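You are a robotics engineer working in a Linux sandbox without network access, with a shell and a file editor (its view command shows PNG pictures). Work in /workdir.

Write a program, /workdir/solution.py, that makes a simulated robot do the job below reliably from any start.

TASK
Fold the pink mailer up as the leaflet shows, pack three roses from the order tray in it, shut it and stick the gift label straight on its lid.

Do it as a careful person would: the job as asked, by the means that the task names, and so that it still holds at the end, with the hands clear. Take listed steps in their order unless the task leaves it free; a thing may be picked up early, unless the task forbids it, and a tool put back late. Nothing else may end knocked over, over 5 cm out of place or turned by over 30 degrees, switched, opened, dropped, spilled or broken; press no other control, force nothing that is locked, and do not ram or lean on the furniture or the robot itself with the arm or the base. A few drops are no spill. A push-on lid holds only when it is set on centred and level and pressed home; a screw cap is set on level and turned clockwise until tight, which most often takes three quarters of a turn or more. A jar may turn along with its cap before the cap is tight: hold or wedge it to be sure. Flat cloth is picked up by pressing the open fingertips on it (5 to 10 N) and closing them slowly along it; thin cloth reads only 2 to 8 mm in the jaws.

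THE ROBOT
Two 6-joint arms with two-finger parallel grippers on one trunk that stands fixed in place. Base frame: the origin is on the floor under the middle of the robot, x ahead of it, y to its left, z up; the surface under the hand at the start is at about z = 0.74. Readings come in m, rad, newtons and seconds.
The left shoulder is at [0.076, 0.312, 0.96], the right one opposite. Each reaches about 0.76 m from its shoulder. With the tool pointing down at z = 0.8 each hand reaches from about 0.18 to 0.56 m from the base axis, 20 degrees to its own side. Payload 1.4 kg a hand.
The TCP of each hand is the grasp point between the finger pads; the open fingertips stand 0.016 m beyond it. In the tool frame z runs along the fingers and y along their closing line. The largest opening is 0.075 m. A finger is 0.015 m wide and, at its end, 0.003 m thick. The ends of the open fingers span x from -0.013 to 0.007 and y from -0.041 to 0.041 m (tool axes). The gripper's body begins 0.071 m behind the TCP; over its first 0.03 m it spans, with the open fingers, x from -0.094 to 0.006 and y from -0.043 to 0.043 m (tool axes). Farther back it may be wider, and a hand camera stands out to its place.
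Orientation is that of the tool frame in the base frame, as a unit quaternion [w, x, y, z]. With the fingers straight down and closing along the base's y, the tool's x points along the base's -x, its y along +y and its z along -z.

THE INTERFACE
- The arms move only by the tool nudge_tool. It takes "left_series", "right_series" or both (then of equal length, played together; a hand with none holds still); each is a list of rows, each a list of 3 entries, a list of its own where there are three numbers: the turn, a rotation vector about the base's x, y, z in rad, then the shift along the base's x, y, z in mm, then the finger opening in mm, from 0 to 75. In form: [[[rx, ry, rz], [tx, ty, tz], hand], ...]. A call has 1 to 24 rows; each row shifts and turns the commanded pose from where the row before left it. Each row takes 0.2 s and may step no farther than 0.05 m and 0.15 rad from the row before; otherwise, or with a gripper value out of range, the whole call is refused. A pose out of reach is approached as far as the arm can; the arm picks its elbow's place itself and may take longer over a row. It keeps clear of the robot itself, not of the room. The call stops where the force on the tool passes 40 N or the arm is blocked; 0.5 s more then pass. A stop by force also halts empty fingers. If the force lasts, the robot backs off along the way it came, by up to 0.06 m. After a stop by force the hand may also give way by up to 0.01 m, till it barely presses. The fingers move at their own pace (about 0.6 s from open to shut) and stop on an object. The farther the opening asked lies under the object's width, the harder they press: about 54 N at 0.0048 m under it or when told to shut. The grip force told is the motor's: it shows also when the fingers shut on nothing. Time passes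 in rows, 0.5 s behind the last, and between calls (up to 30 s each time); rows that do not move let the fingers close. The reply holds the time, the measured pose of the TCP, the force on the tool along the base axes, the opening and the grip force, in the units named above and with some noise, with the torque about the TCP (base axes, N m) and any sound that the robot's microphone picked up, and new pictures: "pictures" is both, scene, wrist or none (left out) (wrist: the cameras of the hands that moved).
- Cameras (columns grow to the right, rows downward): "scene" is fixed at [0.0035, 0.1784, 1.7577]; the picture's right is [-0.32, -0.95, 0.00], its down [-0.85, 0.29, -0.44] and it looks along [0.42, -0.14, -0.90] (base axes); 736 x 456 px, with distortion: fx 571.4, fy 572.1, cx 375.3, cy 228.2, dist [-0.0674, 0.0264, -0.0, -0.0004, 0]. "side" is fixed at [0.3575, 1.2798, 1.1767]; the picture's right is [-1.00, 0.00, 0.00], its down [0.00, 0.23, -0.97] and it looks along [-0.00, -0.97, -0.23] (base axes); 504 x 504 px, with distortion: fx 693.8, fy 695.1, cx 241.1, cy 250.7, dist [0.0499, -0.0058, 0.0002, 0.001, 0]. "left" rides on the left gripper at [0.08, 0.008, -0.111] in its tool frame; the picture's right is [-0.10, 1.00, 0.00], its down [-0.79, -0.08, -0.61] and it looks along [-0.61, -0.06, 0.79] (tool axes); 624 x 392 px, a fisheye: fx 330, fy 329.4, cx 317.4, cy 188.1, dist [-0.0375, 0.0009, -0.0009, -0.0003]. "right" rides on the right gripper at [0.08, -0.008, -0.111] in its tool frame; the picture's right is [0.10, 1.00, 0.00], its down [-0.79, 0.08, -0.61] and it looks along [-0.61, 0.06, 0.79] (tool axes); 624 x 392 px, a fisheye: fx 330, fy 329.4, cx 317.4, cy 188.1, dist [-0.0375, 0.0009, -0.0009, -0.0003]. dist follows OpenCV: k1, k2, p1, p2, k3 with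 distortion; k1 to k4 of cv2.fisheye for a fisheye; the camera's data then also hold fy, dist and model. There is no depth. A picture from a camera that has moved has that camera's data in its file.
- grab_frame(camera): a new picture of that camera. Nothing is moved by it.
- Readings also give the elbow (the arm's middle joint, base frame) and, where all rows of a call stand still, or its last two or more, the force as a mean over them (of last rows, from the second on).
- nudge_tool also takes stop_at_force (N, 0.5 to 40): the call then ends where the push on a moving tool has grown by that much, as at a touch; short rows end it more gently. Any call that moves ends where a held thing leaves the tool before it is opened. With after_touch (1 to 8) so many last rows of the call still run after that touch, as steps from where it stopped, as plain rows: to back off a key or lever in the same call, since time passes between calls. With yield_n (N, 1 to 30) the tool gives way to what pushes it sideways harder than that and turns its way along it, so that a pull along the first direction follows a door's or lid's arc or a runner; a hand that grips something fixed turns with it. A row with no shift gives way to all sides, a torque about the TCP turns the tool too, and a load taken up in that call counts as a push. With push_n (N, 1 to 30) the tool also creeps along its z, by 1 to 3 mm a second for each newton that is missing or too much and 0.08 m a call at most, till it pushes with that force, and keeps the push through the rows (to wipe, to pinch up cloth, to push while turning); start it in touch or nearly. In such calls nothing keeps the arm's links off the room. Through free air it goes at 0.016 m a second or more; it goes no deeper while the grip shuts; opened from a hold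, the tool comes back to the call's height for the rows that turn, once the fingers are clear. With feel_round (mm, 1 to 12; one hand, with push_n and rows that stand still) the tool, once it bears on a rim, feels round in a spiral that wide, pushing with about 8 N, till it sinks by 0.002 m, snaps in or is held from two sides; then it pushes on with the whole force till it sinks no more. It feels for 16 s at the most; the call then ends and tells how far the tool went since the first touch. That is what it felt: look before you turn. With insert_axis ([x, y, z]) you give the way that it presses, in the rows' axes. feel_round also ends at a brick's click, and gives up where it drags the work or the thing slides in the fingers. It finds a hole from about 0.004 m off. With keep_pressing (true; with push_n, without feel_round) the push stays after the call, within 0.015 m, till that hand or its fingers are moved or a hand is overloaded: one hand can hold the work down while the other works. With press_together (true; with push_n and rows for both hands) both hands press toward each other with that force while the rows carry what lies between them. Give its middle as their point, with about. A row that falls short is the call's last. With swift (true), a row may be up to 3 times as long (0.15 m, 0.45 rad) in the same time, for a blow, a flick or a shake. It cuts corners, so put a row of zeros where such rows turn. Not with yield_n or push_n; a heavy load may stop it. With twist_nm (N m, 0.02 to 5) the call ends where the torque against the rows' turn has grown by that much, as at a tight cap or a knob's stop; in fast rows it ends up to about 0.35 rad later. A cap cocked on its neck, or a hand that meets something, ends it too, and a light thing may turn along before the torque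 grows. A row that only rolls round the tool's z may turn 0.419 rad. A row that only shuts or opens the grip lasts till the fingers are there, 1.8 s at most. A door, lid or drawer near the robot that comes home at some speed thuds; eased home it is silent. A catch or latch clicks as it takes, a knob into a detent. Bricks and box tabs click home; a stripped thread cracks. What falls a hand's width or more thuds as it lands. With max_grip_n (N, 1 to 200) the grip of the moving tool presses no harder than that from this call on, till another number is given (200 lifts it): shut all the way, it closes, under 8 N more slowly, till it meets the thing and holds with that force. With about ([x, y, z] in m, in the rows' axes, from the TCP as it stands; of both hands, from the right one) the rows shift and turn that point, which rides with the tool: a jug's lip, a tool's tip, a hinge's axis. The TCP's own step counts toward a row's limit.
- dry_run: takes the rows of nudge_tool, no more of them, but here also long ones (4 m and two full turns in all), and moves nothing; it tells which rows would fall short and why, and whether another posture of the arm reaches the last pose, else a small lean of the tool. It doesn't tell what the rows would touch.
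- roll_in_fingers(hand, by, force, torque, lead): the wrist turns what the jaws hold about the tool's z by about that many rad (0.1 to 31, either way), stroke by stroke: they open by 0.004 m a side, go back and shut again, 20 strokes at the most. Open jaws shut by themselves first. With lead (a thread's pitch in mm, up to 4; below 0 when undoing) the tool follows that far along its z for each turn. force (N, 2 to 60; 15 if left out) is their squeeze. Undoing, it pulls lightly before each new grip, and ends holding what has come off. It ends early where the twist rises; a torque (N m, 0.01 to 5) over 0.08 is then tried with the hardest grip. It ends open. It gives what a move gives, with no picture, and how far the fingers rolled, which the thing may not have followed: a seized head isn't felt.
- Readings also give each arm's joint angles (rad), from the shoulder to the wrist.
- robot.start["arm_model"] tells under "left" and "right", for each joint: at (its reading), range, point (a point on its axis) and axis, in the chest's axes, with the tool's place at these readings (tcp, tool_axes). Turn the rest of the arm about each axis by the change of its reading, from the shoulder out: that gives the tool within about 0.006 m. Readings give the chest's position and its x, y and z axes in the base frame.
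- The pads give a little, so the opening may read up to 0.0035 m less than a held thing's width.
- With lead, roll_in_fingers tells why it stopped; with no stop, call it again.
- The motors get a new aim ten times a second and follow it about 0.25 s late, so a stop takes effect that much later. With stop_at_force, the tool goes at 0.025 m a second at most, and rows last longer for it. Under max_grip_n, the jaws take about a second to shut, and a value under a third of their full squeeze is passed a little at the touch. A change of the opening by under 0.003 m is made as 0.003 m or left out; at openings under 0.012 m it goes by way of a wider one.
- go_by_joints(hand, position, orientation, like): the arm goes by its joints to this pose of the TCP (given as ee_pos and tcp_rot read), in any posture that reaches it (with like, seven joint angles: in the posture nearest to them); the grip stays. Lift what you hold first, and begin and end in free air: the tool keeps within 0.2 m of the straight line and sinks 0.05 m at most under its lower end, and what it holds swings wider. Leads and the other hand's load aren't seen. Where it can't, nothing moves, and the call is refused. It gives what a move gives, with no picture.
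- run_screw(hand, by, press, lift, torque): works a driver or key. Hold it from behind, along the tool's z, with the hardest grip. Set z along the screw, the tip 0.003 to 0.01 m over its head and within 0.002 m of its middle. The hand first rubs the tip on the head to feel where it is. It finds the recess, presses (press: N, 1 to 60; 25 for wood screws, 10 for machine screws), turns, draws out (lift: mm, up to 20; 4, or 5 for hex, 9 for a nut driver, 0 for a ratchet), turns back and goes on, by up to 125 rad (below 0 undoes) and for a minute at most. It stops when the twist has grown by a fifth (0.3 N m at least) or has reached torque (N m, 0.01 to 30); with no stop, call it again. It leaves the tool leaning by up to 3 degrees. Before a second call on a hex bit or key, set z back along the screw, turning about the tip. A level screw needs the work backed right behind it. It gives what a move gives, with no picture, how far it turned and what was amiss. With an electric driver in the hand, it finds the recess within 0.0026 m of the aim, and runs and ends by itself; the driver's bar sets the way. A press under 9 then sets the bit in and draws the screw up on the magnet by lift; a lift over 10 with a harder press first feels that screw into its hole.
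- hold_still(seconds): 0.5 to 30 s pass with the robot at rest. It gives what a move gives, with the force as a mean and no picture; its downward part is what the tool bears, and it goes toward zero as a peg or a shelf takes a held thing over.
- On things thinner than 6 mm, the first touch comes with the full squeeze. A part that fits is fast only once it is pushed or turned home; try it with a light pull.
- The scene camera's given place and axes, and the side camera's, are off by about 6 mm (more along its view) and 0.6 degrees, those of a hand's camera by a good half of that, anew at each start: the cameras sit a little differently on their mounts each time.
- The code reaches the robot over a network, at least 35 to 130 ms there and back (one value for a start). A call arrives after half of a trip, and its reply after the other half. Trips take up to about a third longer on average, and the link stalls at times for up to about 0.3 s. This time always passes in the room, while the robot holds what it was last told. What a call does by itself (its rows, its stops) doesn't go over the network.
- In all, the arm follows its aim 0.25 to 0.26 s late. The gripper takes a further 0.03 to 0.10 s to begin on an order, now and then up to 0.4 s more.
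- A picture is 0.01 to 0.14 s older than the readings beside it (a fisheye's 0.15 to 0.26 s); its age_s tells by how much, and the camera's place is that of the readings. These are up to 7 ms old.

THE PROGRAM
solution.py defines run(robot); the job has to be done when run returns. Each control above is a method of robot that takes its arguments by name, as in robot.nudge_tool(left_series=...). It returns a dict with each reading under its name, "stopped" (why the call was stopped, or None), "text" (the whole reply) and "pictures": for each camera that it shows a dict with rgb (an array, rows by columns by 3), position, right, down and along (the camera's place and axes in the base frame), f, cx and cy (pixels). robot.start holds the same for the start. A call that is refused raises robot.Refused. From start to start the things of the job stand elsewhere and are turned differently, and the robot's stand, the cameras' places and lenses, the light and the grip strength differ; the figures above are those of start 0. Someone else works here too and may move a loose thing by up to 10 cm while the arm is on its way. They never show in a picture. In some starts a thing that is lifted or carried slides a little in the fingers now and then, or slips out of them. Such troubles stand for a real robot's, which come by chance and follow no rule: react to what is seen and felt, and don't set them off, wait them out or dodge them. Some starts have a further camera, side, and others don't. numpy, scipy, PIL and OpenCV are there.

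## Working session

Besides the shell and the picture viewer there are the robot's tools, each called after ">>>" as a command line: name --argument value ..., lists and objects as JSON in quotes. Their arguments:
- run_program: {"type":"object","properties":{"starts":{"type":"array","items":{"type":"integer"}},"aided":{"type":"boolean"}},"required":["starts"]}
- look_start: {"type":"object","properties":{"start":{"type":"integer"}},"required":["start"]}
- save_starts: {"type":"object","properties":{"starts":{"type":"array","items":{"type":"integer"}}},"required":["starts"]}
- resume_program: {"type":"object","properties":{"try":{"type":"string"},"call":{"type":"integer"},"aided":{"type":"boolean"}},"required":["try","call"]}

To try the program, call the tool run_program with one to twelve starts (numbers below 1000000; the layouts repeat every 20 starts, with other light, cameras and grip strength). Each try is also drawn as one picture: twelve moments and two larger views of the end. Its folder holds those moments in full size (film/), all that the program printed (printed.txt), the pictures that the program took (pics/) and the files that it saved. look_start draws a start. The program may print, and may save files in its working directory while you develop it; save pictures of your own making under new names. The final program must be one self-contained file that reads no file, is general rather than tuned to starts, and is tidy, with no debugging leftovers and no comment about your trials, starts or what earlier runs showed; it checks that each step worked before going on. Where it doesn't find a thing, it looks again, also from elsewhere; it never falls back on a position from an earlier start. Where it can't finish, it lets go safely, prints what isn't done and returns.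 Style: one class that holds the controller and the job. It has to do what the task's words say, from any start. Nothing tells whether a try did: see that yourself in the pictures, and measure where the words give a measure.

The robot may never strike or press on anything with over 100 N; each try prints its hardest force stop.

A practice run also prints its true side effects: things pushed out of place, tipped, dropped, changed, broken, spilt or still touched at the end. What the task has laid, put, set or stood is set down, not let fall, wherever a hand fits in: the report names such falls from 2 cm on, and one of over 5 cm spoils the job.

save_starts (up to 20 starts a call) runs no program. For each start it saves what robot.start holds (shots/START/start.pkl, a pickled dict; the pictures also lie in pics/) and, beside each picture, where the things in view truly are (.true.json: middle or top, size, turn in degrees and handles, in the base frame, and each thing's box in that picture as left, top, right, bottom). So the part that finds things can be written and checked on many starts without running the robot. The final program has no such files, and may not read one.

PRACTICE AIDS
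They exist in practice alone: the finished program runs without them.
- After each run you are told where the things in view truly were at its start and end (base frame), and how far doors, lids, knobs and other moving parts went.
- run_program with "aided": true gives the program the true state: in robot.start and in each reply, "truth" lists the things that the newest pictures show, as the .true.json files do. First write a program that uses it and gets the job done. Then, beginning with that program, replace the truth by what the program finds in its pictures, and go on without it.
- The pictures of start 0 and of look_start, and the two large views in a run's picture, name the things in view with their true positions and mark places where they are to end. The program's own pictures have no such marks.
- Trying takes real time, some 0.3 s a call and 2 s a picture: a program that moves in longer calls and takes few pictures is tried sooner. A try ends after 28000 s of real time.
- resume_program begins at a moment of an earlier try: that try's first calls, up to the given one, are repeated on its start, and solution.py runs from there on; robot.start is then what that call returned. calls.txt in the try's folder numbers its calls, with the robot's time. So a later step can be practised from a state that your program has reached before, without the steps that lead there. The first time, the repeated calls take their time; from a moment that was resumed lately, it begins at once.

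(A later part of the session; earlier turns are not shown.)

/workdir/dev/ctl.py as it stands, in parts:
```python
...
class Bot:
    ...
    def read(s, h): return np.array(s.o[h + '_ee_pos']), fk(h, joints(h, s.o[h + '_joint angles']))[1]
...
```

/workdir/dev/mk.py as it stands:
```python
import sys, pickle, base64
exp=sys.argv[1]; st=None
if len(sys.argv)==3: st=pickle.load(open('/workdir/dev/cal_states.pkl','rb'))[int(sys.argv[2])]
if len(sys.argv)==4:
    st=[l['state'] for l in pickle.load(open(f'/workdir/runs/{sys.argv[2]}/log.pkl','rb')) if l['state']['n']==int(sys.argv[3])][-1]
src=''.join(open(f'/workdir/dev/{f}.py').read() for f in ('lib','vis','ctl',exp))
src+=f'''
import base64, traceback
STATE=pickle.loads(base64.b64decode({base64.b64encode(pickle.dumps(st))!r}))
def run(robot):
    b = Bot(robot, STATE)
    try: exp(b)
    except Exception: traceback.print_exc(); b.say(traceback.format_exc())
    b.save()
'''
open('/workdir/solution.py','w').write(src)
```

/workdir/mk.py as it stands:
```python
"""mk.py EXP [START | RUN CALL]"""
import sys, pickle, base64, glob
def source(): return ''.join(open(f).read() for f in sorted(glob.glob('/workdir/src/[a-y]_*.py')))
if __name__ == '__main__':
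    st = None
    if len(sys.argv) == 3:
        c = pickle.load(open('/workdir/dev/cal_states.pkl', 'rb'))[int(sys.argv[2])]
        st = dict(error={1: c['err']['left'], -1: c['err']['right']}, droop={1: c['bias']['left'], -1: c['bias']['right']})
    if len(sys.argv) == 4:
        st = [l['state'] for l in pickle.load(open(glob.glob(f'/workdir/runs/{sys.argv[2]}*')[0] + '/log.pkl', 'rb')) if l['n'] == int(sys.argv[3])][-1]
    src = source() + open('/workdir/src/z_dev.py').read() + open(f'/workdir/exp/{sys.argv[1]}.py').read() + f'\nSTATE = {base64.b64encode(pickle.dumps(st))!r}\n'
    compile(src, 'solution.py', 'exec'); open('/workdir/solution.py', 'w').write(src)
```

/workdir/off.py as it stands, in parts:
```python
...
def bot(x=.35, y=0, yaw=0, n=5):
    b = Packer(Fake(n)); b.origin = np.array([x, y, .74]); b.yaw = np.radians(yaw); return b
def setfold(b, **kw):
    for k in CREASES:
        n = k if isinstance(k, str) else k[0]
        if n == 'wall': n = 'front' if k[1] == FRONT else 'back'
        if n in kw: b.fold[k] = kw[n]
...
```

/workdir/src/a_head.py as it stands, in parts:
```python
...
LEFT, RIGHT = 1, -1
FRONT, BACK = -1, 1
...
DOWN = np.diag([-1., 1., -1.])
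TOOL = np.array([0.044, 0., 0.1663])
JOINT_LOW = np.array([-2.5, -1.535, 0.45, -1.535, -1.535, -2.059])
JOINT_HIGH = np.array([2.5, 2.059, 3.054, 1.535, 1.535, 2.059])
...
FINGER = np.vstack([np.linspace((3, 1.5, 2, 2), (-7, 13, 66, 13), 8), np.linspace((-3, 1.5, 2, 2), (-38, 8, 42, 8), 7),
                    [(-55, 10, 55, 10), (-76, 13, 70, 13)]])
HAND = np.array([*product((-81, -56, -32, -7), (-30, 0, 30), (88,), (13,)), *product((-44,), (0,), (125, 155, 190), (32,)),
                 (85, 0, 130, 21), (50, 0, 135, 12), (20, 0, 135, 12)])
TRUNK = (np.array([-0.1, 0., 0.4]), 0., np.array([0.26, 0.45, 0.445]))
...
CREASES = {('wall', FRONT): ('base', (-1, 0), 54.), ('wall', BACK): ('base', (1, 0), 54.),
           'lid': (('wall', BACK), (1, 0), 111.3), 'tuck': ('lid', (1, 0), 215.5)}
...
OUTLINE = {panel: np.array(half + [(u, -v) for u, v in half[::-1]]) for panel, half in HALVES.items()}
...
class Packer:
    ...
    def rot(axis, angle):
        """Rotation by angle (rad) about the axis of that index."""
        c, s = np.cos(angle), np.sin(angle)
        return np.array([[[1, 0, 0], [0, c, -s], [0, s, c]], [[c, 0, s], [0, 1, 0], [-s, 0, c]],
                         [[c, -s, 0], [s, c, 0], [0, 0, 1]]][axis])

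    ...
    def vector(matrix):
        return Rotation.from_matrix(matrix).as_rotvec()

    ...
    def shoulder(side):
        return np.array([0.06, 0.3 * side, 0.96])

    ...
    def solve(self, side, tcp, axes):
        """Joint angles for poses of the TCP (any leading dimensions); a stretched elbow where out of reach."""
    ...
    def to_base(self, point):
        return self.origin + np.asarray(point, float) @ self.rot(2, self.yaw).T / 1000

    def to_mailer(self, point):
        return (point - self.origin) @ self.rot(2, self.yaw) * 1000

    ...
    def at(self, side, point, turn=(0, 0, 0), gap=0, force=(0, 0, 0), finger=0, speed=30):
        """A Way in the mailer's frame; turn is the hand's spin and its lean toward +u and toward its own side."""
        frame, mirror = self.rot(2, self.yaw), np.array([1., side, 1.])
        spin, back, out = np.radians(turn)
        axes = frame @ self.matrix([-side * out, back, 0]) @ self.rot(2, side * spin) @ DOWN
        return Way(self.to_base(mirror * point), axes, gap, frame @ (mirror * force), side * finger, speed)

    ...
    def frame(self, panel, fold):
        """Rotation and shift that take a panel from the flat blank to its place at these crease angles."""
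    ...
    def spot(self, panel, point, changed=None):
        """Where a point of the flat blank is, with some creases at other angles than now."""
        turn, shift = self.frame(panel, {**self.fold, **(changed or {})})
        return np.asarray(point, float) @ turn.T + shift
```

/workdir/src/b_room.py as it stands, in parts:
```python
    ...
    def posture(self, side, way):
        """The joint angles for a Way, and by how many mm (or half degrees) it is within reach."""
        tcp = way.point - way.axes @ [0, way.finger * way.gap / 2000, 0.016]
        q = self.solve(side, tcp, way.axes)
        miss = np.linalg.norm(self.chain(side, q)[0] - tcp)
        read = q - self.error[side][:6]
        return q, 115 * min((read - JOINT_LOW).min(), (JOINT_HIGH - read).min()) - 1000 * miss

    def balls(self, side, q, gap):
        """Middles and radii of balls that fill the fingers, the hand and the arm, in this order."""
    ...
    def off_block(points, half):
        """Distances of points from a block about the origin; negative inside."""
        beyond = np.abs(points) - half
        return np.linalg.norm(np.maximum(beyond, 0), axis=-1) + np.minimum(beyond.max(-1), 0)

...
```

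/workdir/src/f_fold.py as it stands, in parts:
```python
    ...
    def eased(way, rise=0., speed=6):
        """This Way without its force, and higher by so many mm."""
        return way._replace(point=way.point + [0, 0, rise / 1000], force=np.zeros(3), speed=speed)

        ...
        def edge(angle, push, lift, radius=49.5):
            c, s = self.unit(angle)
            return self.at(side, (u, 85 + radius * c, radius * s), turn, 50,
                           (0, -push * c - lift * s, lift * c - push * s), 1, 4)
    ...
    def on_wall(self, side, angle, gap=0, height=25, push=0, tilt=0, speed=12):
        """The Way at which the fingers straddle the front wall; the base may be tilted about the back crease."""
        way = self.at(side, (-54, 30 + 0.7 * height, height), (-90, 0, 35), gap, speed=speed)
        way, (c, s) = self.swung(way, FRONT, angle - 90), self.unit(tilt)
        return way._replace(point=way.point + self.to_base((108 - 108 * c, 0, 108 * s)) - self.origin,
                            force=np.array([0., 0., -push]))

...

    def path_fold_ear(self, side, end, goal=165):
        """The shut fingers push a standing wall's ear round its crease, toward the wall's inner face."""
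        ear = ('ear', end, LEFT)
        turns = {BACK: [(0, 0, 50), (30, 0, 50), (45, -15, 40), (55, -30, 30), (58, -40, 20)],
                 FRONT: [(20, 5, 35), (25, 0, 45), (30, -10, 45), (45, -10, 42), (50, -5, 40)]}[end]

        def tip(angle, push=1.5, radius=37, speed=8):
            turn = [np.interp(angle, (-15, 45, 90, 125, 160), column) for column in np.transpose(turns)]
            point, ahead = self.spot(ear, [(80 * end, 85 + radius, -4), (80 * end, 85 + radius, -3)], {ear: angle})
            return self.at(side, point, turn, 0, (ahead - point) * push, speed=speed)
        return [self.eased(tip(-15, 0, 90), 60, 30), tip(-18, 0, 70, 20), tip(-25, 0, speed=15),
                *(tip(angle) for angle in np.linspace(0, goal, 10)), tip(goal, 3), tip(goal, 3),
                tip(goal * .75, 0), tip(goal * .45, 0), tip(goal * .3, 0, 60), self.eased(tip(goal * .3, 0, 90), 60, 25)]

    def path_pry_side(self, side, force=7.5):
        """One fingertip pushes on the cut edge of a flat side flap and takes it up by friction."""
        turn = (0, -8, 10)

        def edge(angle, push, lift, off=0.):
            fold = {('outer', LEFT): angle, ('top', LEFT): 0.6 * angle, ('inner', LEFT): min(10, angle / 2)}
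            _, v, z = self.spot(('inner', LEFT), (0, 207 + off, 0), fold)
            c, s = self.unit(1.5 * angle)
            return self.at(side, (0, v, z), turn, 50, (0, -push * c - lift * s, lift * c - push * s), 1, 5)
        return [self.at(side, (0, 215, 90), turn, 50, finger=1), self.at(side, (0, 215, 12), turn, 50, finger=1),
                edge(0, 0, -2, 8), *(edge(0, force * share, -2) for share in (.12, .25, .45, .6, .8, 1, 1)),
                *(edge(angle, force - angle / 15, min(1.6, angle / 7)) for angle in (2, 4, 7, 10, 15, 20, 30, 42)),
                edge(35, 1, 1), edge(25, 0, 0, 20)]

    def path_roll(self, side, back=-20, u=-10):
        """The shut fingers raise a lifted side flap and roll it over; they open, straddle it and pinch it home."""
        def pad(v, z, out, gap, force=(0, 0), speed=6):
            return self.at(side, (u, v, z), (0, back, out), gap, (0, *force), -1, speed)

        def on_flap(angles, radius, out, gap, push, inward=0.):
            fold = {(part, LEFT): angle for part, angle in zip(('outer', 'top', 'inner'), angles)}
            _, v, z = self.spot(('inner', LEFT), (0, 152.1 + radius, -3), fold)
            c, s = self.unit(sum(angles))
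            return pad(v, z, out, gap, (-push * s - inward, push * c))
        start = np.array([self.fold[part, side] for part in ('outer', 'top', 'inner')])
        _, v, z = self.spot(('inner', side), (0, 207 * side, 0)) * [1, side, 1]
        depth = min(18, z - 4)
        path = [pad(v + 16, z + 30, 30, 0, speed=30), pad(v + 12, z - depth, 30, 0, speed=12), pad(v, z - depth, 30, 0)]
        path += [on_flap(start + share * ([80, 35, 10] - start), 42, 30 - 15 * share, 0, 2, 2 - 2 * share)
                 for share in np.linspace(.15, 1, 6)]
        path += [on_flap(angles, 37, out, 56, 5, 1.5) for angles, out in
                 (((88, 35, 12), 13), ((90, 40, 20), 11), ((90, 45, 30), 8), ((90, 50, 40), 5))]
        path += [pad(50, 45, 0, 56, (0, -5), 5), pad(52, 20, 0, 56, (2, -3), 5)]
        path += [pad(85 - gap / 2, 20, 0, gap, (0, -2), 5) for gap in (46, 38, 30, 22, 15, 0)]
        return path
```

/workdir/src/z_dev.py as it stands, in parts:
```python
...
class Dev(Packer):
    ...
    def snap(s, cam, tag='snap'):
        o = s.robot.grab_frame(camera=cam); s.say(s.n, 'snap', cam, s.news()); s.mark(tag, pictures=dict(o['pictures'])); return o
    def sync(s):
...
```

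View /workdir/tmp/a.png

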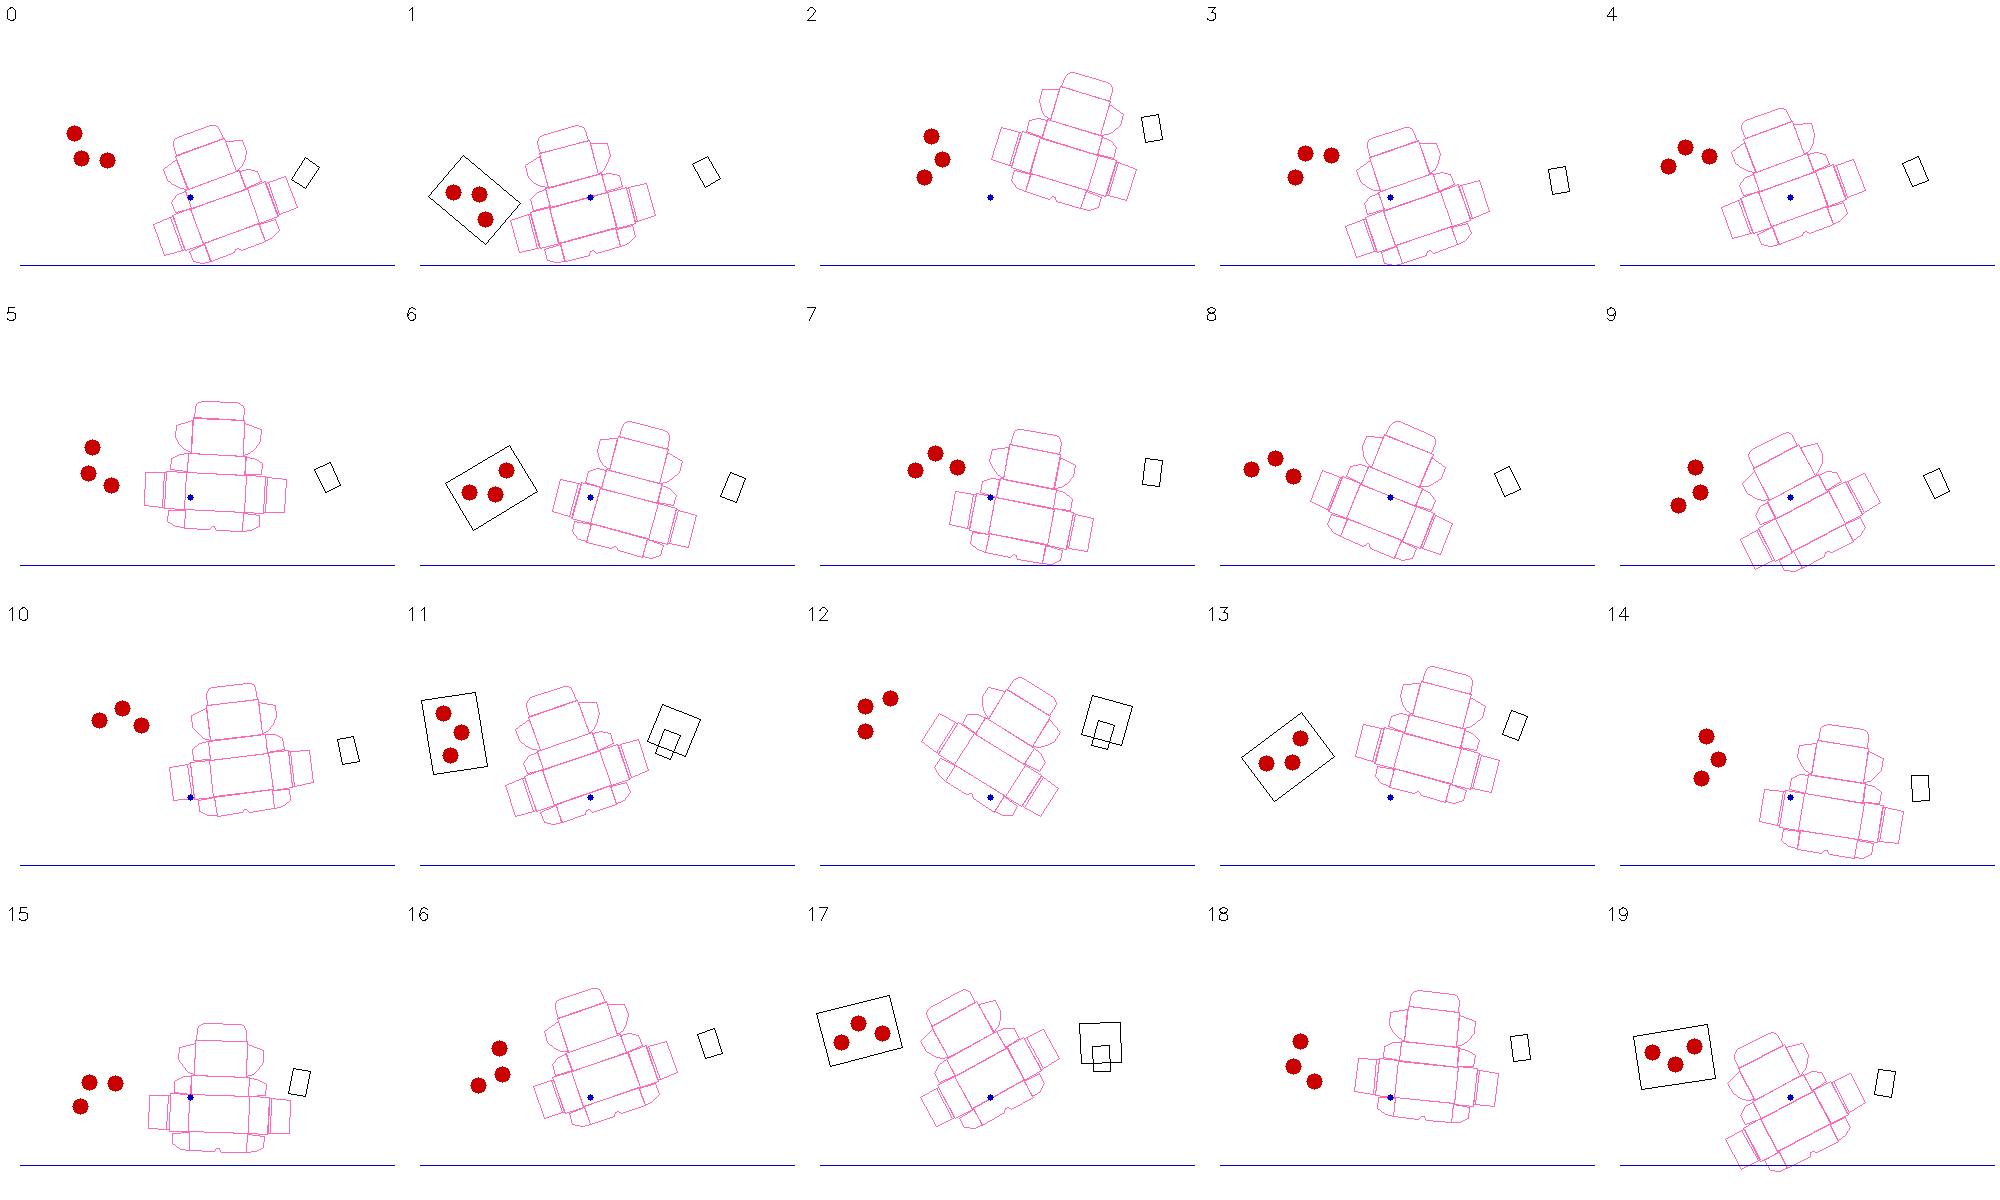

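```bash
cd /workdir && cat > opt.py <<'EOF'
"""vectorised orientation search"""
from off import *
def Rm(v): return Rotation.from_rotvec(v).as_matrix()
def grid(spins=range(-120, 106, 15), backs=range(-45, 46, 5), outs=range(-20, 56, 5)): return np.array(list(product(spins, backs, outs)), float)
def clear(b, h, point, G, gap=0, finger=0, fold=None, touch=(), other=None, things=(), skip=(), near=.022, slack=12):
    """clearances for all turns G; touch: panels that the fingertip works on"""
    r = np.radians(G); Z = np.zeros(len(G))
    A = b.rot(2, b.yaw) @ Rm(np.c_[-h * r[:, 2], r[:, 1], Z]) @ Rm(np.c_[Z, Z, h * r[:, 0]]) @ DOWN
    p = b.to_base(np.array(point, float) * [1, h, 1]); tcp = p - A @ [0, h * finger * gap / 2000, .016]
    q = b.solve(h, tcp, A)
    T = Rm(np.c_[Z, Z, q[:, 0]]); Y = lambda a: T @ Rm(np.c_[Z, a, Z])
    up = b.shoulder(h) + T @ [.02, 0, 0]; el = up + Y(q[:, 1]) @ [0, 0, .264]; fo = el + Y(q[:, 1] + q[:, 2] - np.pi / 2) @ [.245, 0, .06]
    P = Y(q[:, 1] + q[:, 2] + q[:, 3] - np.pi); wr = fo - .074 * P[:, :, 2]
    miss = np.linalg.norm(wr + A @ TOOL - tcp, axis=1)
    f = FINGER + [0, gap / 2, 0, 0]; H = np.vstack([f, f * [1, -1, 1, 1], HAND]) / 1000
    C = tcp[:, None] + np.einsum('nij,kj->nki', A, H[:, :3] * [1, 1, -1] + [0, 0, .016])
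    C = np.concatenate([C, (wr + .065 * P[:, :, 0])[:, None], np.linspace(fo, el, 6, axis=1)], 1); R = np.r_[H[:, 3], [.038] * 7]
    far = np.linalg.norm(C[0] - p, axis=1) > near
    d = dict(reach=115 * np.minimum((q - JOINT_LOW).min(1), (JOINT_HIGH - q).min(1)) - 1000 * miss - 4)
    def off(t, m=slice(None)): return 1000 * (b.off_block((C[:, m] - t[0]) @ b.rot(2, t[1]), t[2]) - R[m]).min(1)
    d['trunk'] = off(TRUNK) - 8; d['table'] = 1000 * (C[:, far, 2] - R[far] - .74).min(1)
    for i, t in enumerate(things): d['thing%d' % i] = off(t)
    if other is not None:
        O = b.balls(-h, b.posture(-h, other)[0], other.gap)
        d['apart'] = np.min([1000 * (np.linalg.norm(C - o, axis=2) - R - ro).min(1) for o, ro in zip(*O)], 0) - 3
    M = b.to_mailer(C); F = {**b.fold, **(fold or {})}
    for k in CREASES:
        if k in skip: continue
        turn, shift = b.frame(k, F); m = far if k in touch else slice(None); X = (M[:, m] - shift) @ turn
        o = cv2.convexHull(OUTLINE[k].astype(np.float32))[:, 0].astype(float); e = np.roll(o, -1, 0) - o; n = np.c_[e[:, 1], -e[:, 0]]; n /= np.linalg.norm(n, axis=1)[:, None]
        n *= np.sign(((o - o.mean(0)) * n).sum(1))[:, None]
        a = (X[..., :2] @ n.T - (o * n).sum(1)).max(-1); c = np.abs(X[..., 2] - 1.5) - 1.5
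        dist = np.hypot(np.maximum(a, 0), np.maximum(c, 0)) + np.minimum(np.maximum(a, c), 0)
        d[k] = (dist - 1000 * R[m]).min(1) + (slack if k in touch else 0)
    return d
def nm(k): return k if isinstance(k, str) else k[0] + ''.join('+' if x > 0 else '-' for x in k[1:])
def dp(tag, steps, G, cap=12, smooth=.002, ref=None, wref=.0005):
    """steps: list of (label, [clear dicts])"""
    S = [np.min([np.min(list(d.values()), 0) for d in ds], 0) for _, ds in steps]
    cost = [np.maximum(cap - s, 0) ** 1.5 + (0 if ref is None else wref * (((G - ref) * [.4, 1, 1]) ** 2).sum(1)) for s in S]
    D = smooth * (((G[:, None] - G).astype(np.float32) * np.float32([.6, 1, 1])) ** 2).sum(2) if len(S) > 1 else None
    acc = cost[0]; back = []
    for c in cost[1:]:
        t = D + acc.astype(np.float32); back.append(t.argmin(1)); acc = t.min(1) + c
    i = [acc.argmin()]
    for bk in back[::-1]: i.append(bk[i[-1]])
    print(tag)
    for (l, ds), k, s in zip(steps, i[::-1], S): print('  ', l, G[k].astype(int).tolist(), round(s[k]), low(ds, k, cap))
def low(ds, k, cap=12):
    w = {}
    for d in ds:
        for a, v in d.items():
            if v[k] < cap: w[nm(a)] = min(w.get(nm(a), 99), round(v[k]))
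    return str(w).replace("'", '').replace(': ', ':')
def thing(b, u, v, z, h=1):
    """block given by ranges in the mailer's frame"""
    lo, hi = np.array([u[0], v[0], 0.]), np.array([u[1], v[1], z]); return (b.to_base((lo + hi) / 2 * [1, h, 1]), b.yaw, np.abs(hi - lo) / 2000)
EOF
cat > tmp/t.py <<'EOF'
from opt import *
import time; t0 = time.time()
G = grid(range(-30, 106, 15)); h = LEFT
B = [bot(.37, -.08, 3), bot(.37, .04, -3)]
for end in (BACK, FRONT):
    steps = []; E = ('ear', end, h)
    for ang, rad in [(-20, 75), (-25, 37), (0, 37), (25, 37), (50, 37), (75, 37), (100, 37), (125, 37), (145, 37), (160, 37)]:
        ds = []
        for b, w in zip(B, (85, 95)):
            setfold(b, front=90, back=w if end == BACK and ang > 0 else 85, ear=0); b.fold['ear', BACK, h] = 85 * (end == FRONT)
            p = b.spot(E, (80 * end, 85 + rad, -4), {E: ang})
            ds.append(clear(b, h, p, G, fold={E: max(ang, -8)}, touch=[E] + [('wall', end)] * (ang > 130), other=b.on_wall(RIGHT, 90), things=[thing(b, (-30, 300), (235, 400), 75), thing(b, (200, 300), (-300, 300), 100)]))
        steps.append((f'{ang} {p.round()}', ds))
    dp(f'ear {end}', steps, G, ref=(0, 0, 0))
print(time.time() - t0)
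EOF
./py tmp/t.py
```

```text
ear 1
   -20 [ 87. 154.  25.] [15, 0, 10] 17 {}
   -25 [ 77. 116.  26.] [15, 5, 15] 13 {}
   0 [ 62. 122.  27.] [15, 10, 25] 15 {}
   25 [ 41. 121.  26.] [15, 10, 35] 12 {}
   50 [ 27. 113.  25.] [15, -5, 40] 12 {}
   75 [ 18. 100.  24.] [30, -20, 35] 12 {}
   100 [14. 84. 24.] [45, -25, 35] 15 {}
   125 [18. 68. 24.] [45, -30, 45] 13 {}
   145 [26. 58. 25.] [30, -45, 50] 13 {}
   160 [34. 52. 26.] [45, -45, 45] 11 {wing+:11}
ear -1
   -20 [-85. 154.  28.] [30, 5, 5] 16 {}
   -25 [-75. 116.  28.] [30, 5, 5] 12 {}
   0 [-60. 122.  28.] [30, 0, 5] 13 {}
   25 [-43. 121.  28.] [30, -5, 5] 14 {}
   50 [-29. 113.  27.] [30, -10, 5] 13 {}
   75 [-20. 100.  28.] [45, -15, 5] 14 {}
   100 [-17.  84.  28.] [45, -20, 10] 13 {}
   125 [-21.  68.  27.] [15, -15, 10] 11 {lid:11, wing+:11}
   145 [-28.  58.  27.] [-15, -15, 10] 11 {ear-+:11}
   160 [-36.  52.  28.] [-30, -10, 10] 12 {}
21.671830654144287
```

```bash
cd /workdir && cat > tmp/t.py <<'EOF'
from opt import *
h = LEFT; B = [bot(.37, -.08, 3), bot(.37, .04, -3)]
G = grid(range(-30, 106, 15)); steps = []; end = BACK; E = ('ear', end, h)
for ang, rad in [(-20, 75), (-25, 37), (0, 37), (25, 37), (50, 37), (75, 37), (100, 37), (125, 37), (150, 37)]:
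    ds = []
    for b, w in zip(B, (85, 97)):
        setfold(b, front=90, back=w if 0 < ang < 90 else 78, ear=0)
        p = b.spot(E, (80 * end, 85 + rad, -4), {E: ang})
        ds.append(clear(b, h, p, G, fold={E: max(ang, -8)}, touch=[E] + [('wall', end)] * (ang > 130), other=b.on_wall(RIGHT, 90), things=[thing(b, (-30, 300), (235, 400), 75), thing(b, (200, 300), (-300, 300), 100)]))
    steps.append((f'{ang} {p.round()}', ds))
dp(f'ear {end}', steps, G, ref=(0, 0, 0))
for back, u in ((-20, -15), (-25, -12), (-28, -8)):
    print(back, u)
    for b in B: setfold(b, front=90, back=88, ear=85); b.fold['top', h] = 20; b.fold['ear', FRONT, -h] = b.fold['ear', BACK, -h] = 0
    for i in range(0, 21, 2):
        ds = []
        for b in B:
            w = b.path_roll(h, back, u)[i]; out = -np.degrees(b.vector(b.rot(2, -b.yaw) @ w.axes @ DOWN)[0])
            ds.append(clear(b, h, b.to_mailer(w.point), np.array([[0, back, out]]), w.gap, -1, other=b.on_wall(RIGHT, 90), skip=[(k, h) for k in ('outer', 'top', 'inner')]))
        print('  ', i, b.to_mailer(w.point).round(), round(out), low(ds, 0, 14))
EOF
./py tmp/t.py
```

```text
ear 1
   -20 [ 90. 154.  21.] [0, 0, 20] 16 {}
   -25 [ 80. 116.  23.] [15, 5, 30] 12 {}
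   0 [ 65. 122.  26.] [15, -15, 30] 12 {}
   25 [ 40. 121.  26.] [15, -25, 30] 12 {wing+:12}
   50 [ 26. 113.  24.] [30, -30, 25] 14 {}
   75 [ 17. 100.  23.] [45, -30, 20] 15 {}
   100 [23. 84. 35.] [45, -25, 15] 16 {}
   125 [27. 68. 34.] [60, -25, 15] 20 {}
   150 [37. 56. 32.] [60, -30, 20] 14 {}
-20 -15
   0 [-15. 220.  51.] 30 {}
   2 [-15. 204.   4.] 30 {}
   4 [-15. 173.  63.] 25 {}
   6 [-15. 129.  96.] 20 {}
   8 [-15.  75. 101.] 15 {}
   10 [-15.  54.  86.] 11 {tuck:13}
   12 [-15.  46.  67.] 5 {lid:13, tuck:13, wing+:14}
   14 [-15.  52.  20.] 0 {lid:11, wing+:11, tuck:6}
   16 [-15.  66.  20.] 0 {lid:11, ear-+:13, wing+:11, tuck:6}
   18 [-15.  74.  20.] 0 {lid:11, ear-+:5, ear++:9, wing+:11, tuck:6}
   20 [-15.  85.  20.] 0 {lid:11, ear-+:-5, ear++:5, wing+:11, tuck:6}
-25 -12
   0 [-12. 220.  51.] 30 {}
   2 [-12. 204.   4.] 30 {}
   4 [-12. 173.  63.] 25 {}
   6 [-12. 129.  96.] 20 {}
   8 [-12.  75. 101.] 15 {}
   10 [-12.  54.  86.] 11 {}
   12 [-12.  46.  67.] 5 {}
   14 [-12.  52.  20.] 0 {}
   16 [-12.  66.  20.] 0 {ear-+:13}
   18 [-12.  74.  20.] 0 {ear-+:5, ear++:9}
   20 [-12.  85.  20.] 0 {ear-+:-5, ear++:6}
-28 -8
   0 [ -8. 220.  51.] 30 {}
   2 [ -8. 204.   4.] 30 {}
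   4 [ -8. 173.  63.] 25 {}
   6 [ -8. 129.  96.] 20 {}
   8 [ -8.  75. 101.] 15 {}
   10 [-8. 54. 86.] 11 {}
   12 [-8. 46. 67.] 5 {}
   14 [-8. 52. 20.] 0 {}
   16 [-8. 66. 20.] 0 {ear-+:13}
   18 [-8. 74. 20.] 0 {ear-+:5, ear++:8}
   20 [-8. 85. 20.] 0 {ear-+:-5, ear++:4}
```

```bash
cd /workdir && python3 - <<'EOF'
p='/workdir/src/f_fold.py'; t=open(p).read()
a=t.index('    def path_fold_ear'); b=t.index('    def path_pry_side')
t=t[:a]+'''    def path_fold_ear(self, side, end, goal=155):
        """The shut fingers push a standing wall's ear round its crease, toward the wall's inner face."""
        ear, wall = ('ear', end, LEFT), self.fold['wall', end]
        stages = (-25, 0, 25, 50, 100, 150)
        turns = {BACK: [(15, 5, 30), (15, -10, 32), (15, -25, 32), (30, -30, 27), (50, -30, 20), (60, -33, 22)],
                 FRONT: [(30, 5, 15), (30, 0, 15), (30, -8, 15), (35, -15, 15), (35, -22, 15), (10, -17, 15)]}[end]
        walls = {BACK: (wall, 88, 88, 88, 85, 75), FRONT: [wall] * 6}[end]

        def tip(angle, push=1.5, radius=37, speed=8):
            *turn, lean = [np.interp(angle, stages, column) for column in (*np.transpose(turns), walls)]
            point, ahead = self.spot(ear, [(80 * end, 85 + radius, -4), (80 * end, 85 + radius, -3)],
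                                     {ear: angle, ('wall', end): lean})
            return self.at(side, point, turn, 0, (ahead - point) * push, speed=speed)
        return [self.eased(tip(-15, 0, 90), 60, 30), tip(-20, 0, 72, 20), tip(-28, 0, speed=15),
                *(tip(angle) for angle in np.linspace(0, goal, 10)), tip(goal, 3), tip(goal, 3),
                tip(goal * .75, 0), tip(goal * .45, 0), tip(goal * .3, 0, 60), self.eased(tip(goal * .3, 0, 90), 60, 25)]

'''+t[b:]
t=t.replace("turn = (0, -8, 10)","turn = (0, -20, 12)").replace("def path_roll(self, side, back=-20, u=-10)","def path_roll(self, side, back=-25, u=-12)")
t=t.replace("for angle in (2, 4, 7, 10, 15, 20, 30, 42)),\n                edge(35, 1, 1), edge(25, 0, 0, 20)]","for angle in (2, 4, 7, 10, 15, 20, 26)),\n                edge(22, 1, 1), edge(15, 0, 0, 20)]")
open(p,'w').write(t)
EOF
cat > exp/x11.py <<'EOF'
class Exp(Dev):
    def exp(s):
        h = LEFT; o = RIGHT; W = ('wall', BACK)
        def go(h, *P, **k):
            if not s.go(h, *P, pictures='wrist', **k): raise RuntimeError
        t = 74
        go(o, s.at(o, (150, 100, 220), (-30, -10, 35)), s.on_wall(o, t, 60, 110, tilt=t, speed=30), s.on_wall(o, t, 60, 80, tilt=t, speed=25), s.on_wall(o, t, 60, tilt=t), tag='straddle')
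        go(o, s.on_wall(o, t, tilt=t), hold=4, tag='grip')
        go(o, *[s.on_wall(o, t + (90 - t) * x, push=3 + 7 * (x == 1), tilt=t * (1 - x)) for x in np.linspace(.1, 1, 10)], tag='down')
        s.sync()
        for end in (BACK, FRONT):
            P = s.path_fold_ear(h, end)
            go(h, s.eased(P[0], 50, 30), *P[:3], tag='ear in')
            go(h, *P[3:9], tag='ear90'); go(h, *P[9:15], tag='ear160')
            go(h, *P[15:], s.eased(P[-1], 50, 30), tag='ear out')
        s.snap('side'); s.sync()
        P = s.path_pry_side(h); go(h, *P[:2]); go(h, *P[2:-2], tag='pry'); go(h, *P[-2:], tag='free'); s.sync()
        P = s.path_roll(h)
        for a, b in ((0, 3), (3, 6), (6, 9), (9, 11), (11, 13), (13, 15), (15, 18), (18, 22)):
            go(h, *P[a:b], tag='roll%d' % b)
        s.snap('side')
EOF
python3 mk.py x11 031 33
```

```text
(no output)
```

>>> resume_program --try "031_start5" --call 33 --aided true

```text
start 5: the program ran to its end; ended at 164 s after 26 calls; force stops 0; side effects: gift mailer front is still touched; gift mailer left front ear is still touched; picture: runs/033_start5/film.png
truly, at the start (base frame, m): pink mailer middle [0.375, -0.074, 0.741], turned -93.0 degrees; rose middle [0.431, 0.299, 0.769], turned -173.0 degrees; pink mailer inside top [0.379, -0.075, 0.743], turned -93.0 degrees; rose middle [0.396, 0.232, 0.769], turned 117.0 degrees; rose middle [0.507, 0.288, 0.769], turned -103.0 degrees; gift label middle [0.42, -0.405, 0.815], turned -66.0 degrees; pink mailer front wall middle [0.293, -0.07, 0.741], turned to -0.0 degrees (shut 90.0, open 0.0); pink mailer right front ear middle [0.288, -0.178, 0.741], turned to -0.0 degrees (shut 90.0, open 0.0); pink mailer right outer wall middle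 [0.369, -0.191, 0.741], turned to 0.0 degrees (shut 90.0, open 0.0); pink mailer right wall top middle [0.367, -0.223, 0.741], turned to -0.0 degrees (shut 90.0, open 0.0); pink mailer right inner wall middle [0.365, -0.254, 0.741], turned to -0.0 degrees (shut 90.0, open 0.0); pink mailer back wall middle [0.458, -0.079, 0.741], turned to -0.0 degrees (shut 90.0, open 0.0); pink mailer right back ear middle [0.45, -0.187, 0.741], turned to 0.0 degrees (shut 90.0, open 0.0); pink mailer left front ear middle [0.3, 0.038, 0.741], turned to -0.0 degrees (shut 90.0, open 0.0); pink mailer left outer wall middle [0.381, 0.043, 0.741], turned to 0.0 degrees (shut 90.0, open 0.0); pink mailer left wall top middle [0.383, 0.074, 0.741], turned to -0.0 degrees (shut 90.0, open 0.0)
truly, at the end (base frame, m): pink mailer middle [0.374, -0.077, 0.742], turned -93.0 degrees; rose middle [0.431, 0.299, 0.769], turned -173.0 degrees; pink mailer inside top [0.378, -0.077, 0.743], turned -93.0 degrees; rose middle [0.396, 0.232, 0.769], turned 117.0 degrees; rose middle [0.507, 0.288, 0.769], turned -103.0 degrees; gift label middle [0.42, -0.405, 0.815], turned -66.0 degrees; pink mailer left front ear middle [0.348, 0.01, 0.769], turned to 90.2 degrees (shut 90.0, open 0.0); pink mailer left outer wall middle [0.38, 0.04, 0.742], turned to 0.0 degrees (shut 90.0, open 0.0); pink mailer right front ear middle [0.314, -0.182, 0.769], turned to 0.0 degrees (shut 90.0, open 0.0); pink mailer front wall middle [0.32, -0.074, 0.77], turned to 90.6 degrees (shut 90.0, open 0.0); pink mailer left wall top middle [0.382, 0.072, 0.744], turned to 23.9 degrees (shut 90.0, open 0.0); pink mailer right outer wall middle [0.367, -0.193, 0.742], turned to 0.8 degrees (shut 90.0, open 0.0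); pink mailer left back ear middle [0.44, 0.027, 0.77], turned to 16.2 degrees (shut 90.0, open 0.0); pink mailer left inner wall middle [0.384, 0.1, 0.756], turned to -0.8 degrees (shut 90.0, open 0.0); pink mailer right wall top middle [0.365, -0.225, 0.742], turned to 1.2 degrees (shut 90.0, open 0.0); pink mailer back wall middle [0.44, -0.081, 0.768], turned to 63.4 degrees (shut 90.0, open 0.0)
truly, parts that move: pink mailer front wall turns from 90 (shut) to 0 (open) degrees: -0 at the start, -0.1 to 90.9 on the way, 90.6 at the end; pink mailer right front ear turns from 90 (shut) to 0 (open) degrees: -0 at the start, -0 to -0 on the way, 0 at the end; pink mailer right outer wall turns from 90 (shut) to 0 (open) degrees: 0 at the start, 0 to 0.9 on the way, 0.8 at the end; pink mailer right wall top turns from 90 (shut) to 0 (open) degrees: -0 at the start, -0 to 1.3 on the way, 1.2 at the end; pink mailer right inner wall turns from 90 (shut) to 0 (open) degrees: -0 at the start, -0 to 1.3 on the way, 1.2 at the end; pink mailer back wall turns from 90 (shut) to 0 (open) degrees: -0 at the start, -0 to 85.1 on the way, 63.4 at the end; pink mailer right back ear turns from 90 (shut) to 0 (open) degrees: 0 at the start, -4.8 to 0 on the way, -0.2 at the end; pink mailer left front ear turns from 90 (shut) to 0 (open) degrees: -0 at the start, -0 to 172 on the way, 90.2 at the end
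```

```bash
cd /workdir && ./lg && C=3 S=0.8 ./mo left 9
```

```text
/workdir/runs/033_start5
35 straddle r [19,-49,127] d=[1,-1,-1] F=[0,-1,2] g=60.0 
36 grip r [19,-49,127] d=[2,-1,-1] F=[-1,-1,1] g=2.0 box=(41,-1,0,74) bw=75
37 down r [-56,-51,22] d=[-2,-3,-3] F=[-4,-1,11] g=2.0 box=(-4,-2,0,0) bw=74 fw=90 row=1
38 ear in l [82,116,21] d=[-1,1,1] F=[-5,1,1] g=0.0 box=(0,0,0,0)
39 ear90 l [14,87,33] d=[-6,-6,3] F=[0,1,-3] g=0.0 bw=84 l=2 lbe=15
40 ear160 l [50,53,41] d=[10,-1,9] F=[-2,2,3] g=0.0 l=1
41 ear out l [-7,151,139] d=[-1,0,-1] F=[0,-1,-3] g=0.0 l=2
42 ear in l [-77,119,27] d=[-1,4,-1] F=[-3,4,2] g=0.0 
43 ear90 l [-23,96,26] d=[-6,3,-2] F=[-4,4,2] g=0.0 bw=85 l=-2 lfe=82
44 ear160 l [-34,53,28] d=[-1,-1,1] F=[0,3,1] g=0.0 bw=84 lfe=172
45 ear out l [6,151,133] d=[-1,0,-4] F=[-1,-2,-2] g=0.0 fw=91 l=2 lfe=90
46 snap side 
47  l [-6,219,10] d=[-6,4,-2] F=[0,0,3] g=49.8 box=(0,0,-1,0) bw=83
49 pry l [-3,163,68] d=[-3,-17,-5] F=[0,2,-2] g=50.0 box=(1,-3,-1,0) bw=61 l=1 lbe=19 liw=14 low=11 lwt=47
50 free l [-5,215,54] d=[-5,1,-3] F=[3,-2,-1] g=49.8 bw=65 lbe=16 liw=0 low=0 lwt=20
51 roll3 l [-16,206,2] d=[-4,2,-2] F=[-1,1,2] g=0.0 box=(0,0,1,0) bw=63
52 roll6 l [-8,136,92] d=[4,-17,10] F=[-1,1,-4] g=0.0 l=0 liw=-1 lwt=24
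53 roll9 l [-15,69,99] d=[-3,-6,-2] F=[-3,2,0] g=0.0 
54 roll11 l [-26,44,77] d=[-14,-10,-9] F=[-2,4,-1] g=56.1 bw=65
55 roll13 l [-29,53,50] d=[-17,7,-18] F=[-2,4,1] g=56.1 
56 roll15 l [-24,74,9] d=[-12,22,-11] F=[0,0,4] g=55.9 
57 roll18 l [-21,81,9] d=[-9,11,-11] F=[3,-3,-1] g=30.3 lfe=88
58 roll22 l [-21,86,9] d=[-9,1,-11] F=[1,-4,0] g=2.0 box=(2,2,1,0) bw=63 lfe=90
59 snap side 
```

View /workdir/tmp/a.png

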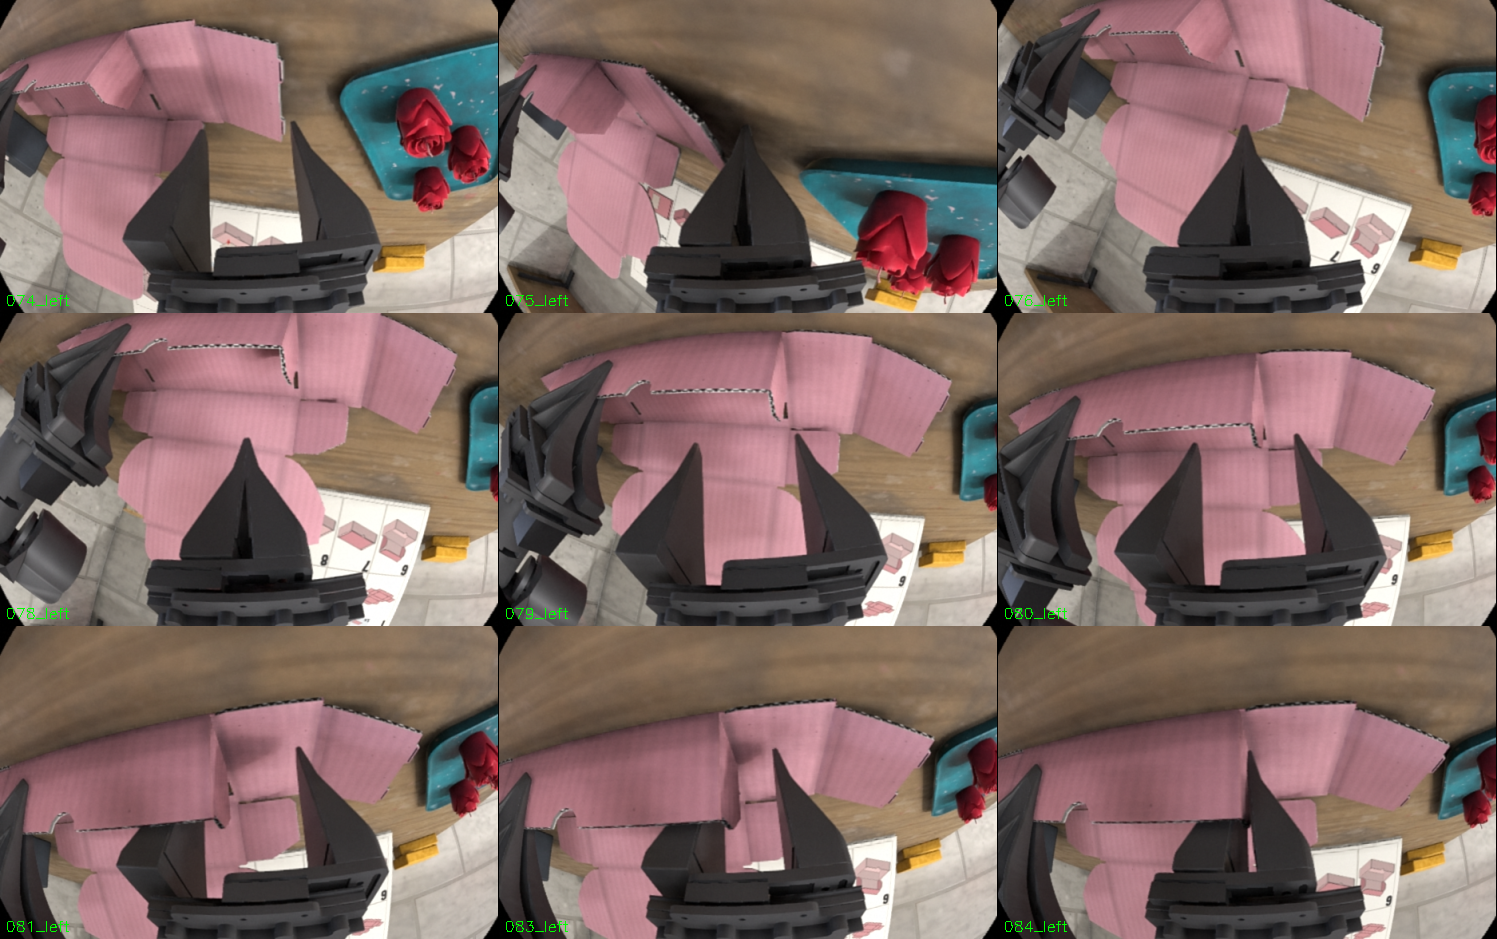

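```bash
cd /workdir && cat > tmp/t.py <<'EOF'
from opt import *
h = LEFT; B = [bot(.37, -.08, 3), bot(.37, .04, -3)]
G = grid(range(-15, 106, 15), range(-45, 16, 5), range(0, 56, 5)); end = BACK; E = ('ear', end, h)
for gap, f in ((0, 0), (50, -1), (50, 1)):
  steps = []
  for ang, rad in [(-25, 37), (0, 37), (25, 37), (50, 37), (75, 37), (100, 37), (125, 37), (150, 37)]:
    ds = []
    for b, w in zip(B, (85, 92)):
        setfold(b, front=90, back=w if 0 <= ang < 110 else 78, ear=0)
        p = b.spot(E, (80 * end, 85 + rad, -5), {E: ang})
        ds.append(clear(b, h, p, G, gap, f, fold={E: max(ang, -8)}, touch=[E] + [('wall', end)] * (ang > 130), other=b.on_wall(RIGHT, 90), near=.007, things=[thing(b, (-30, 300), (235, 400), 75), thing(b, (200, 300), (-300, 300), 100)]))
    steps.append((f'{ang} {p.round()}', ds))
  dp(f'ear {gap} {f}', steps, G, ref=(0, 0, 0))
EOF
./py tmp/t.py
```

```text
ear 0 0
   -25 [ 80. 116.  22.] [15, 5, 30] 13 {}
   0 [ 60. 122.  28.] [0, 5, 35] 12 {ear++:12}
   25 [ 43. 121.  27.] [0, -5, 40] 12 {}
   50 [ 29. 114.  27.] [15, -15, 35] 12 {}
   75 [ 19. 101.  26.] [30, -25, 30] 14 {}
   100 [16. 85. 26.] [45, -30, 25] 15 {}
   125 [26. 69. 34.] [45, -30, 15] 15 {}
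   150 [36. 56. 32.] [45, -35, 10] 12 {apart:12}
ear 50 -1
   -25 [ 80. 116.  22.] [15, 10, 5] 12 {}
   0 [ 60. 122.  28.] [15, 15, 5] 12 {}
   25 [ 43. 121.  27.] [30, -25, 5] 7 {ear++:7, inner+:8, wing+:9, table:11}
   50 [ 29. 114.  27.] [45, -15, 5] 8 {thing0:8, ear++:9, outer+:11, top+:11, inner+:11, wing+:10}
   75 [ 19. 101.  26.] [60, -10, 5] 11 {ear++:11}
   100 [16. 85. 26.] [15, -45, 0] 11 {ear++:11, outer+:11}
   125 [26. 69. 34.] [15, -40, 0] 14 {}
   150 [36. 56. 32.] [15, -40, 0] 15 {}
ear 50 1
   -25 [ 80. 116.  22.] [30, -5, 35] 12 {wing+:12}
   0 [ 60. 122.  28.] [15, 10, 30] 12 {}
   25 [ 43. 121.  27.] [30, 15, 30] 11 {wall+:11}
   50 [ 29. 114.  27.] [-15, -40, 30] 13 {}
   75 [ 19. 101.  26.] [0, -45, 20] 16 {}
   100 [16. 85. 26.] [0, -45, 15] 13 {}
   125 [26. 69. 34.] [0, -40, 10] 18 {}
   150 [36. 56. 32.] [0, -40, 10] 16 {}
```

```bash
cd /workdir && grep -n -A16 'def path_fold_ear' tmp/f_fold_old.py; python3 - <<'EOF'
p='/workdir/src/f_fold.py'; t=open(p).read()
t=t.replace("[(15, 5, 30), (15, -10, 32), (15, -25, 32), (30, -30, 27), (50, -30, 20), (60, -33, 22)]","[(5, 5, 38), (5, 5, 40), (5, -3, 42), (15, -13, 40), (45, -28, 28), (50, -35, 18)]")
t=t.replace("def tip(angle, push=1.5, radius=37, speed=8):","def tip(angle, push=2.5, radius=33, speed=8):").replace("[(80 * end, 85 + radius, -4), (80 * end, 85 + radius, -3)]","[(77 * end, 85 + radius, -4), (77 * end, 85 + radius, -3)]")
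open(p,'w').write(t)
EOF
cat > exp/x11.py <<'EOF'
class Exp(Dev):
    def exp(s):
        h = LEFT; o = RIGHT; W = ('wall', BACK)
        def go(h, *P, **k):
            if not s.go(h, *P, pictures='wrist', **k): raise RuntimeError
        s.sync()
        for end in (BACK, FRONT):
            P = s.path_fold_ear(h, end)
            go(h, s.eased(P[0], 50, 30), *P[:3], tag='ear in')
            if end == BACK:
                for i in range(3, 9): go(h, P[i], tag='e%d' % i)
            else: go(h, *P[3:9], tag='ear90')
            go(h, *P[9:15], tag='ear160')
            go(h, *P[15:], s.eased(P[-1], 50, 30), tag='ear out')
            if s.true['ear', end, h] < 60: return
        s.snap('side'); s.sync()
        P = s.path_pry_side(h); go(h, *P[:2]); go(h, *P[2:-2], tag='pry'); go(h, *P[-2:], tag='free'); s.sync()
        P = s.path_roll(h)
        for a, b in ((0, 3), (3, 6), (6, 9), (9, 11), (11, 13), (13, 15), (15, 18), (18, 22)):
            go(h, *P[a:b], tag='roll%d' % b)
        s.snap('side')
EOF
python3 mk.py x11 033 37
```

```text
133:    def path_fold_ear(self, side, end, goal=160):
134-        """The shut fingers push a standing wall's ear round its crease, toward the wall's inner face."""
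135-        ear = ('ear', end, LEFT)
136-        turns = {BACK: [(0, 0, 50), (30, 0, 50), (45, -15, 40), (55, -30, 30), (58, -40, 20)],
137-                 FRONT: [(0, 0, 40), (15, -5, 45), (30, -10, 45), (45, -10, 42), (50, -5, 40)]}[end]
138-
139-        def tip(angle, push=2., radius=37, speed=8):
140-            turn = [np.interp(angle, (-15, 45, 90, 125, 160), column) for column in np.transpose(turns)]
141-            point, ahead = self.spot(ear, [(80 * end, 85 + radius, -4), (80 * end, 85 + radius, -3)], {ear: angle})
142-            return self.at(side, point, turn, 0, (ahead - point) * push, speed=speed)
143-        return [tip(-20, 0, 80, 25), tip(-25, 0, speed=15), *(tip(angle) for angle in np.linspace(0, goal, 10)),
144-                tip(goal * .75, 0), tip(goal * .45, 0), tip(goal * .3, 0, 60)]
```

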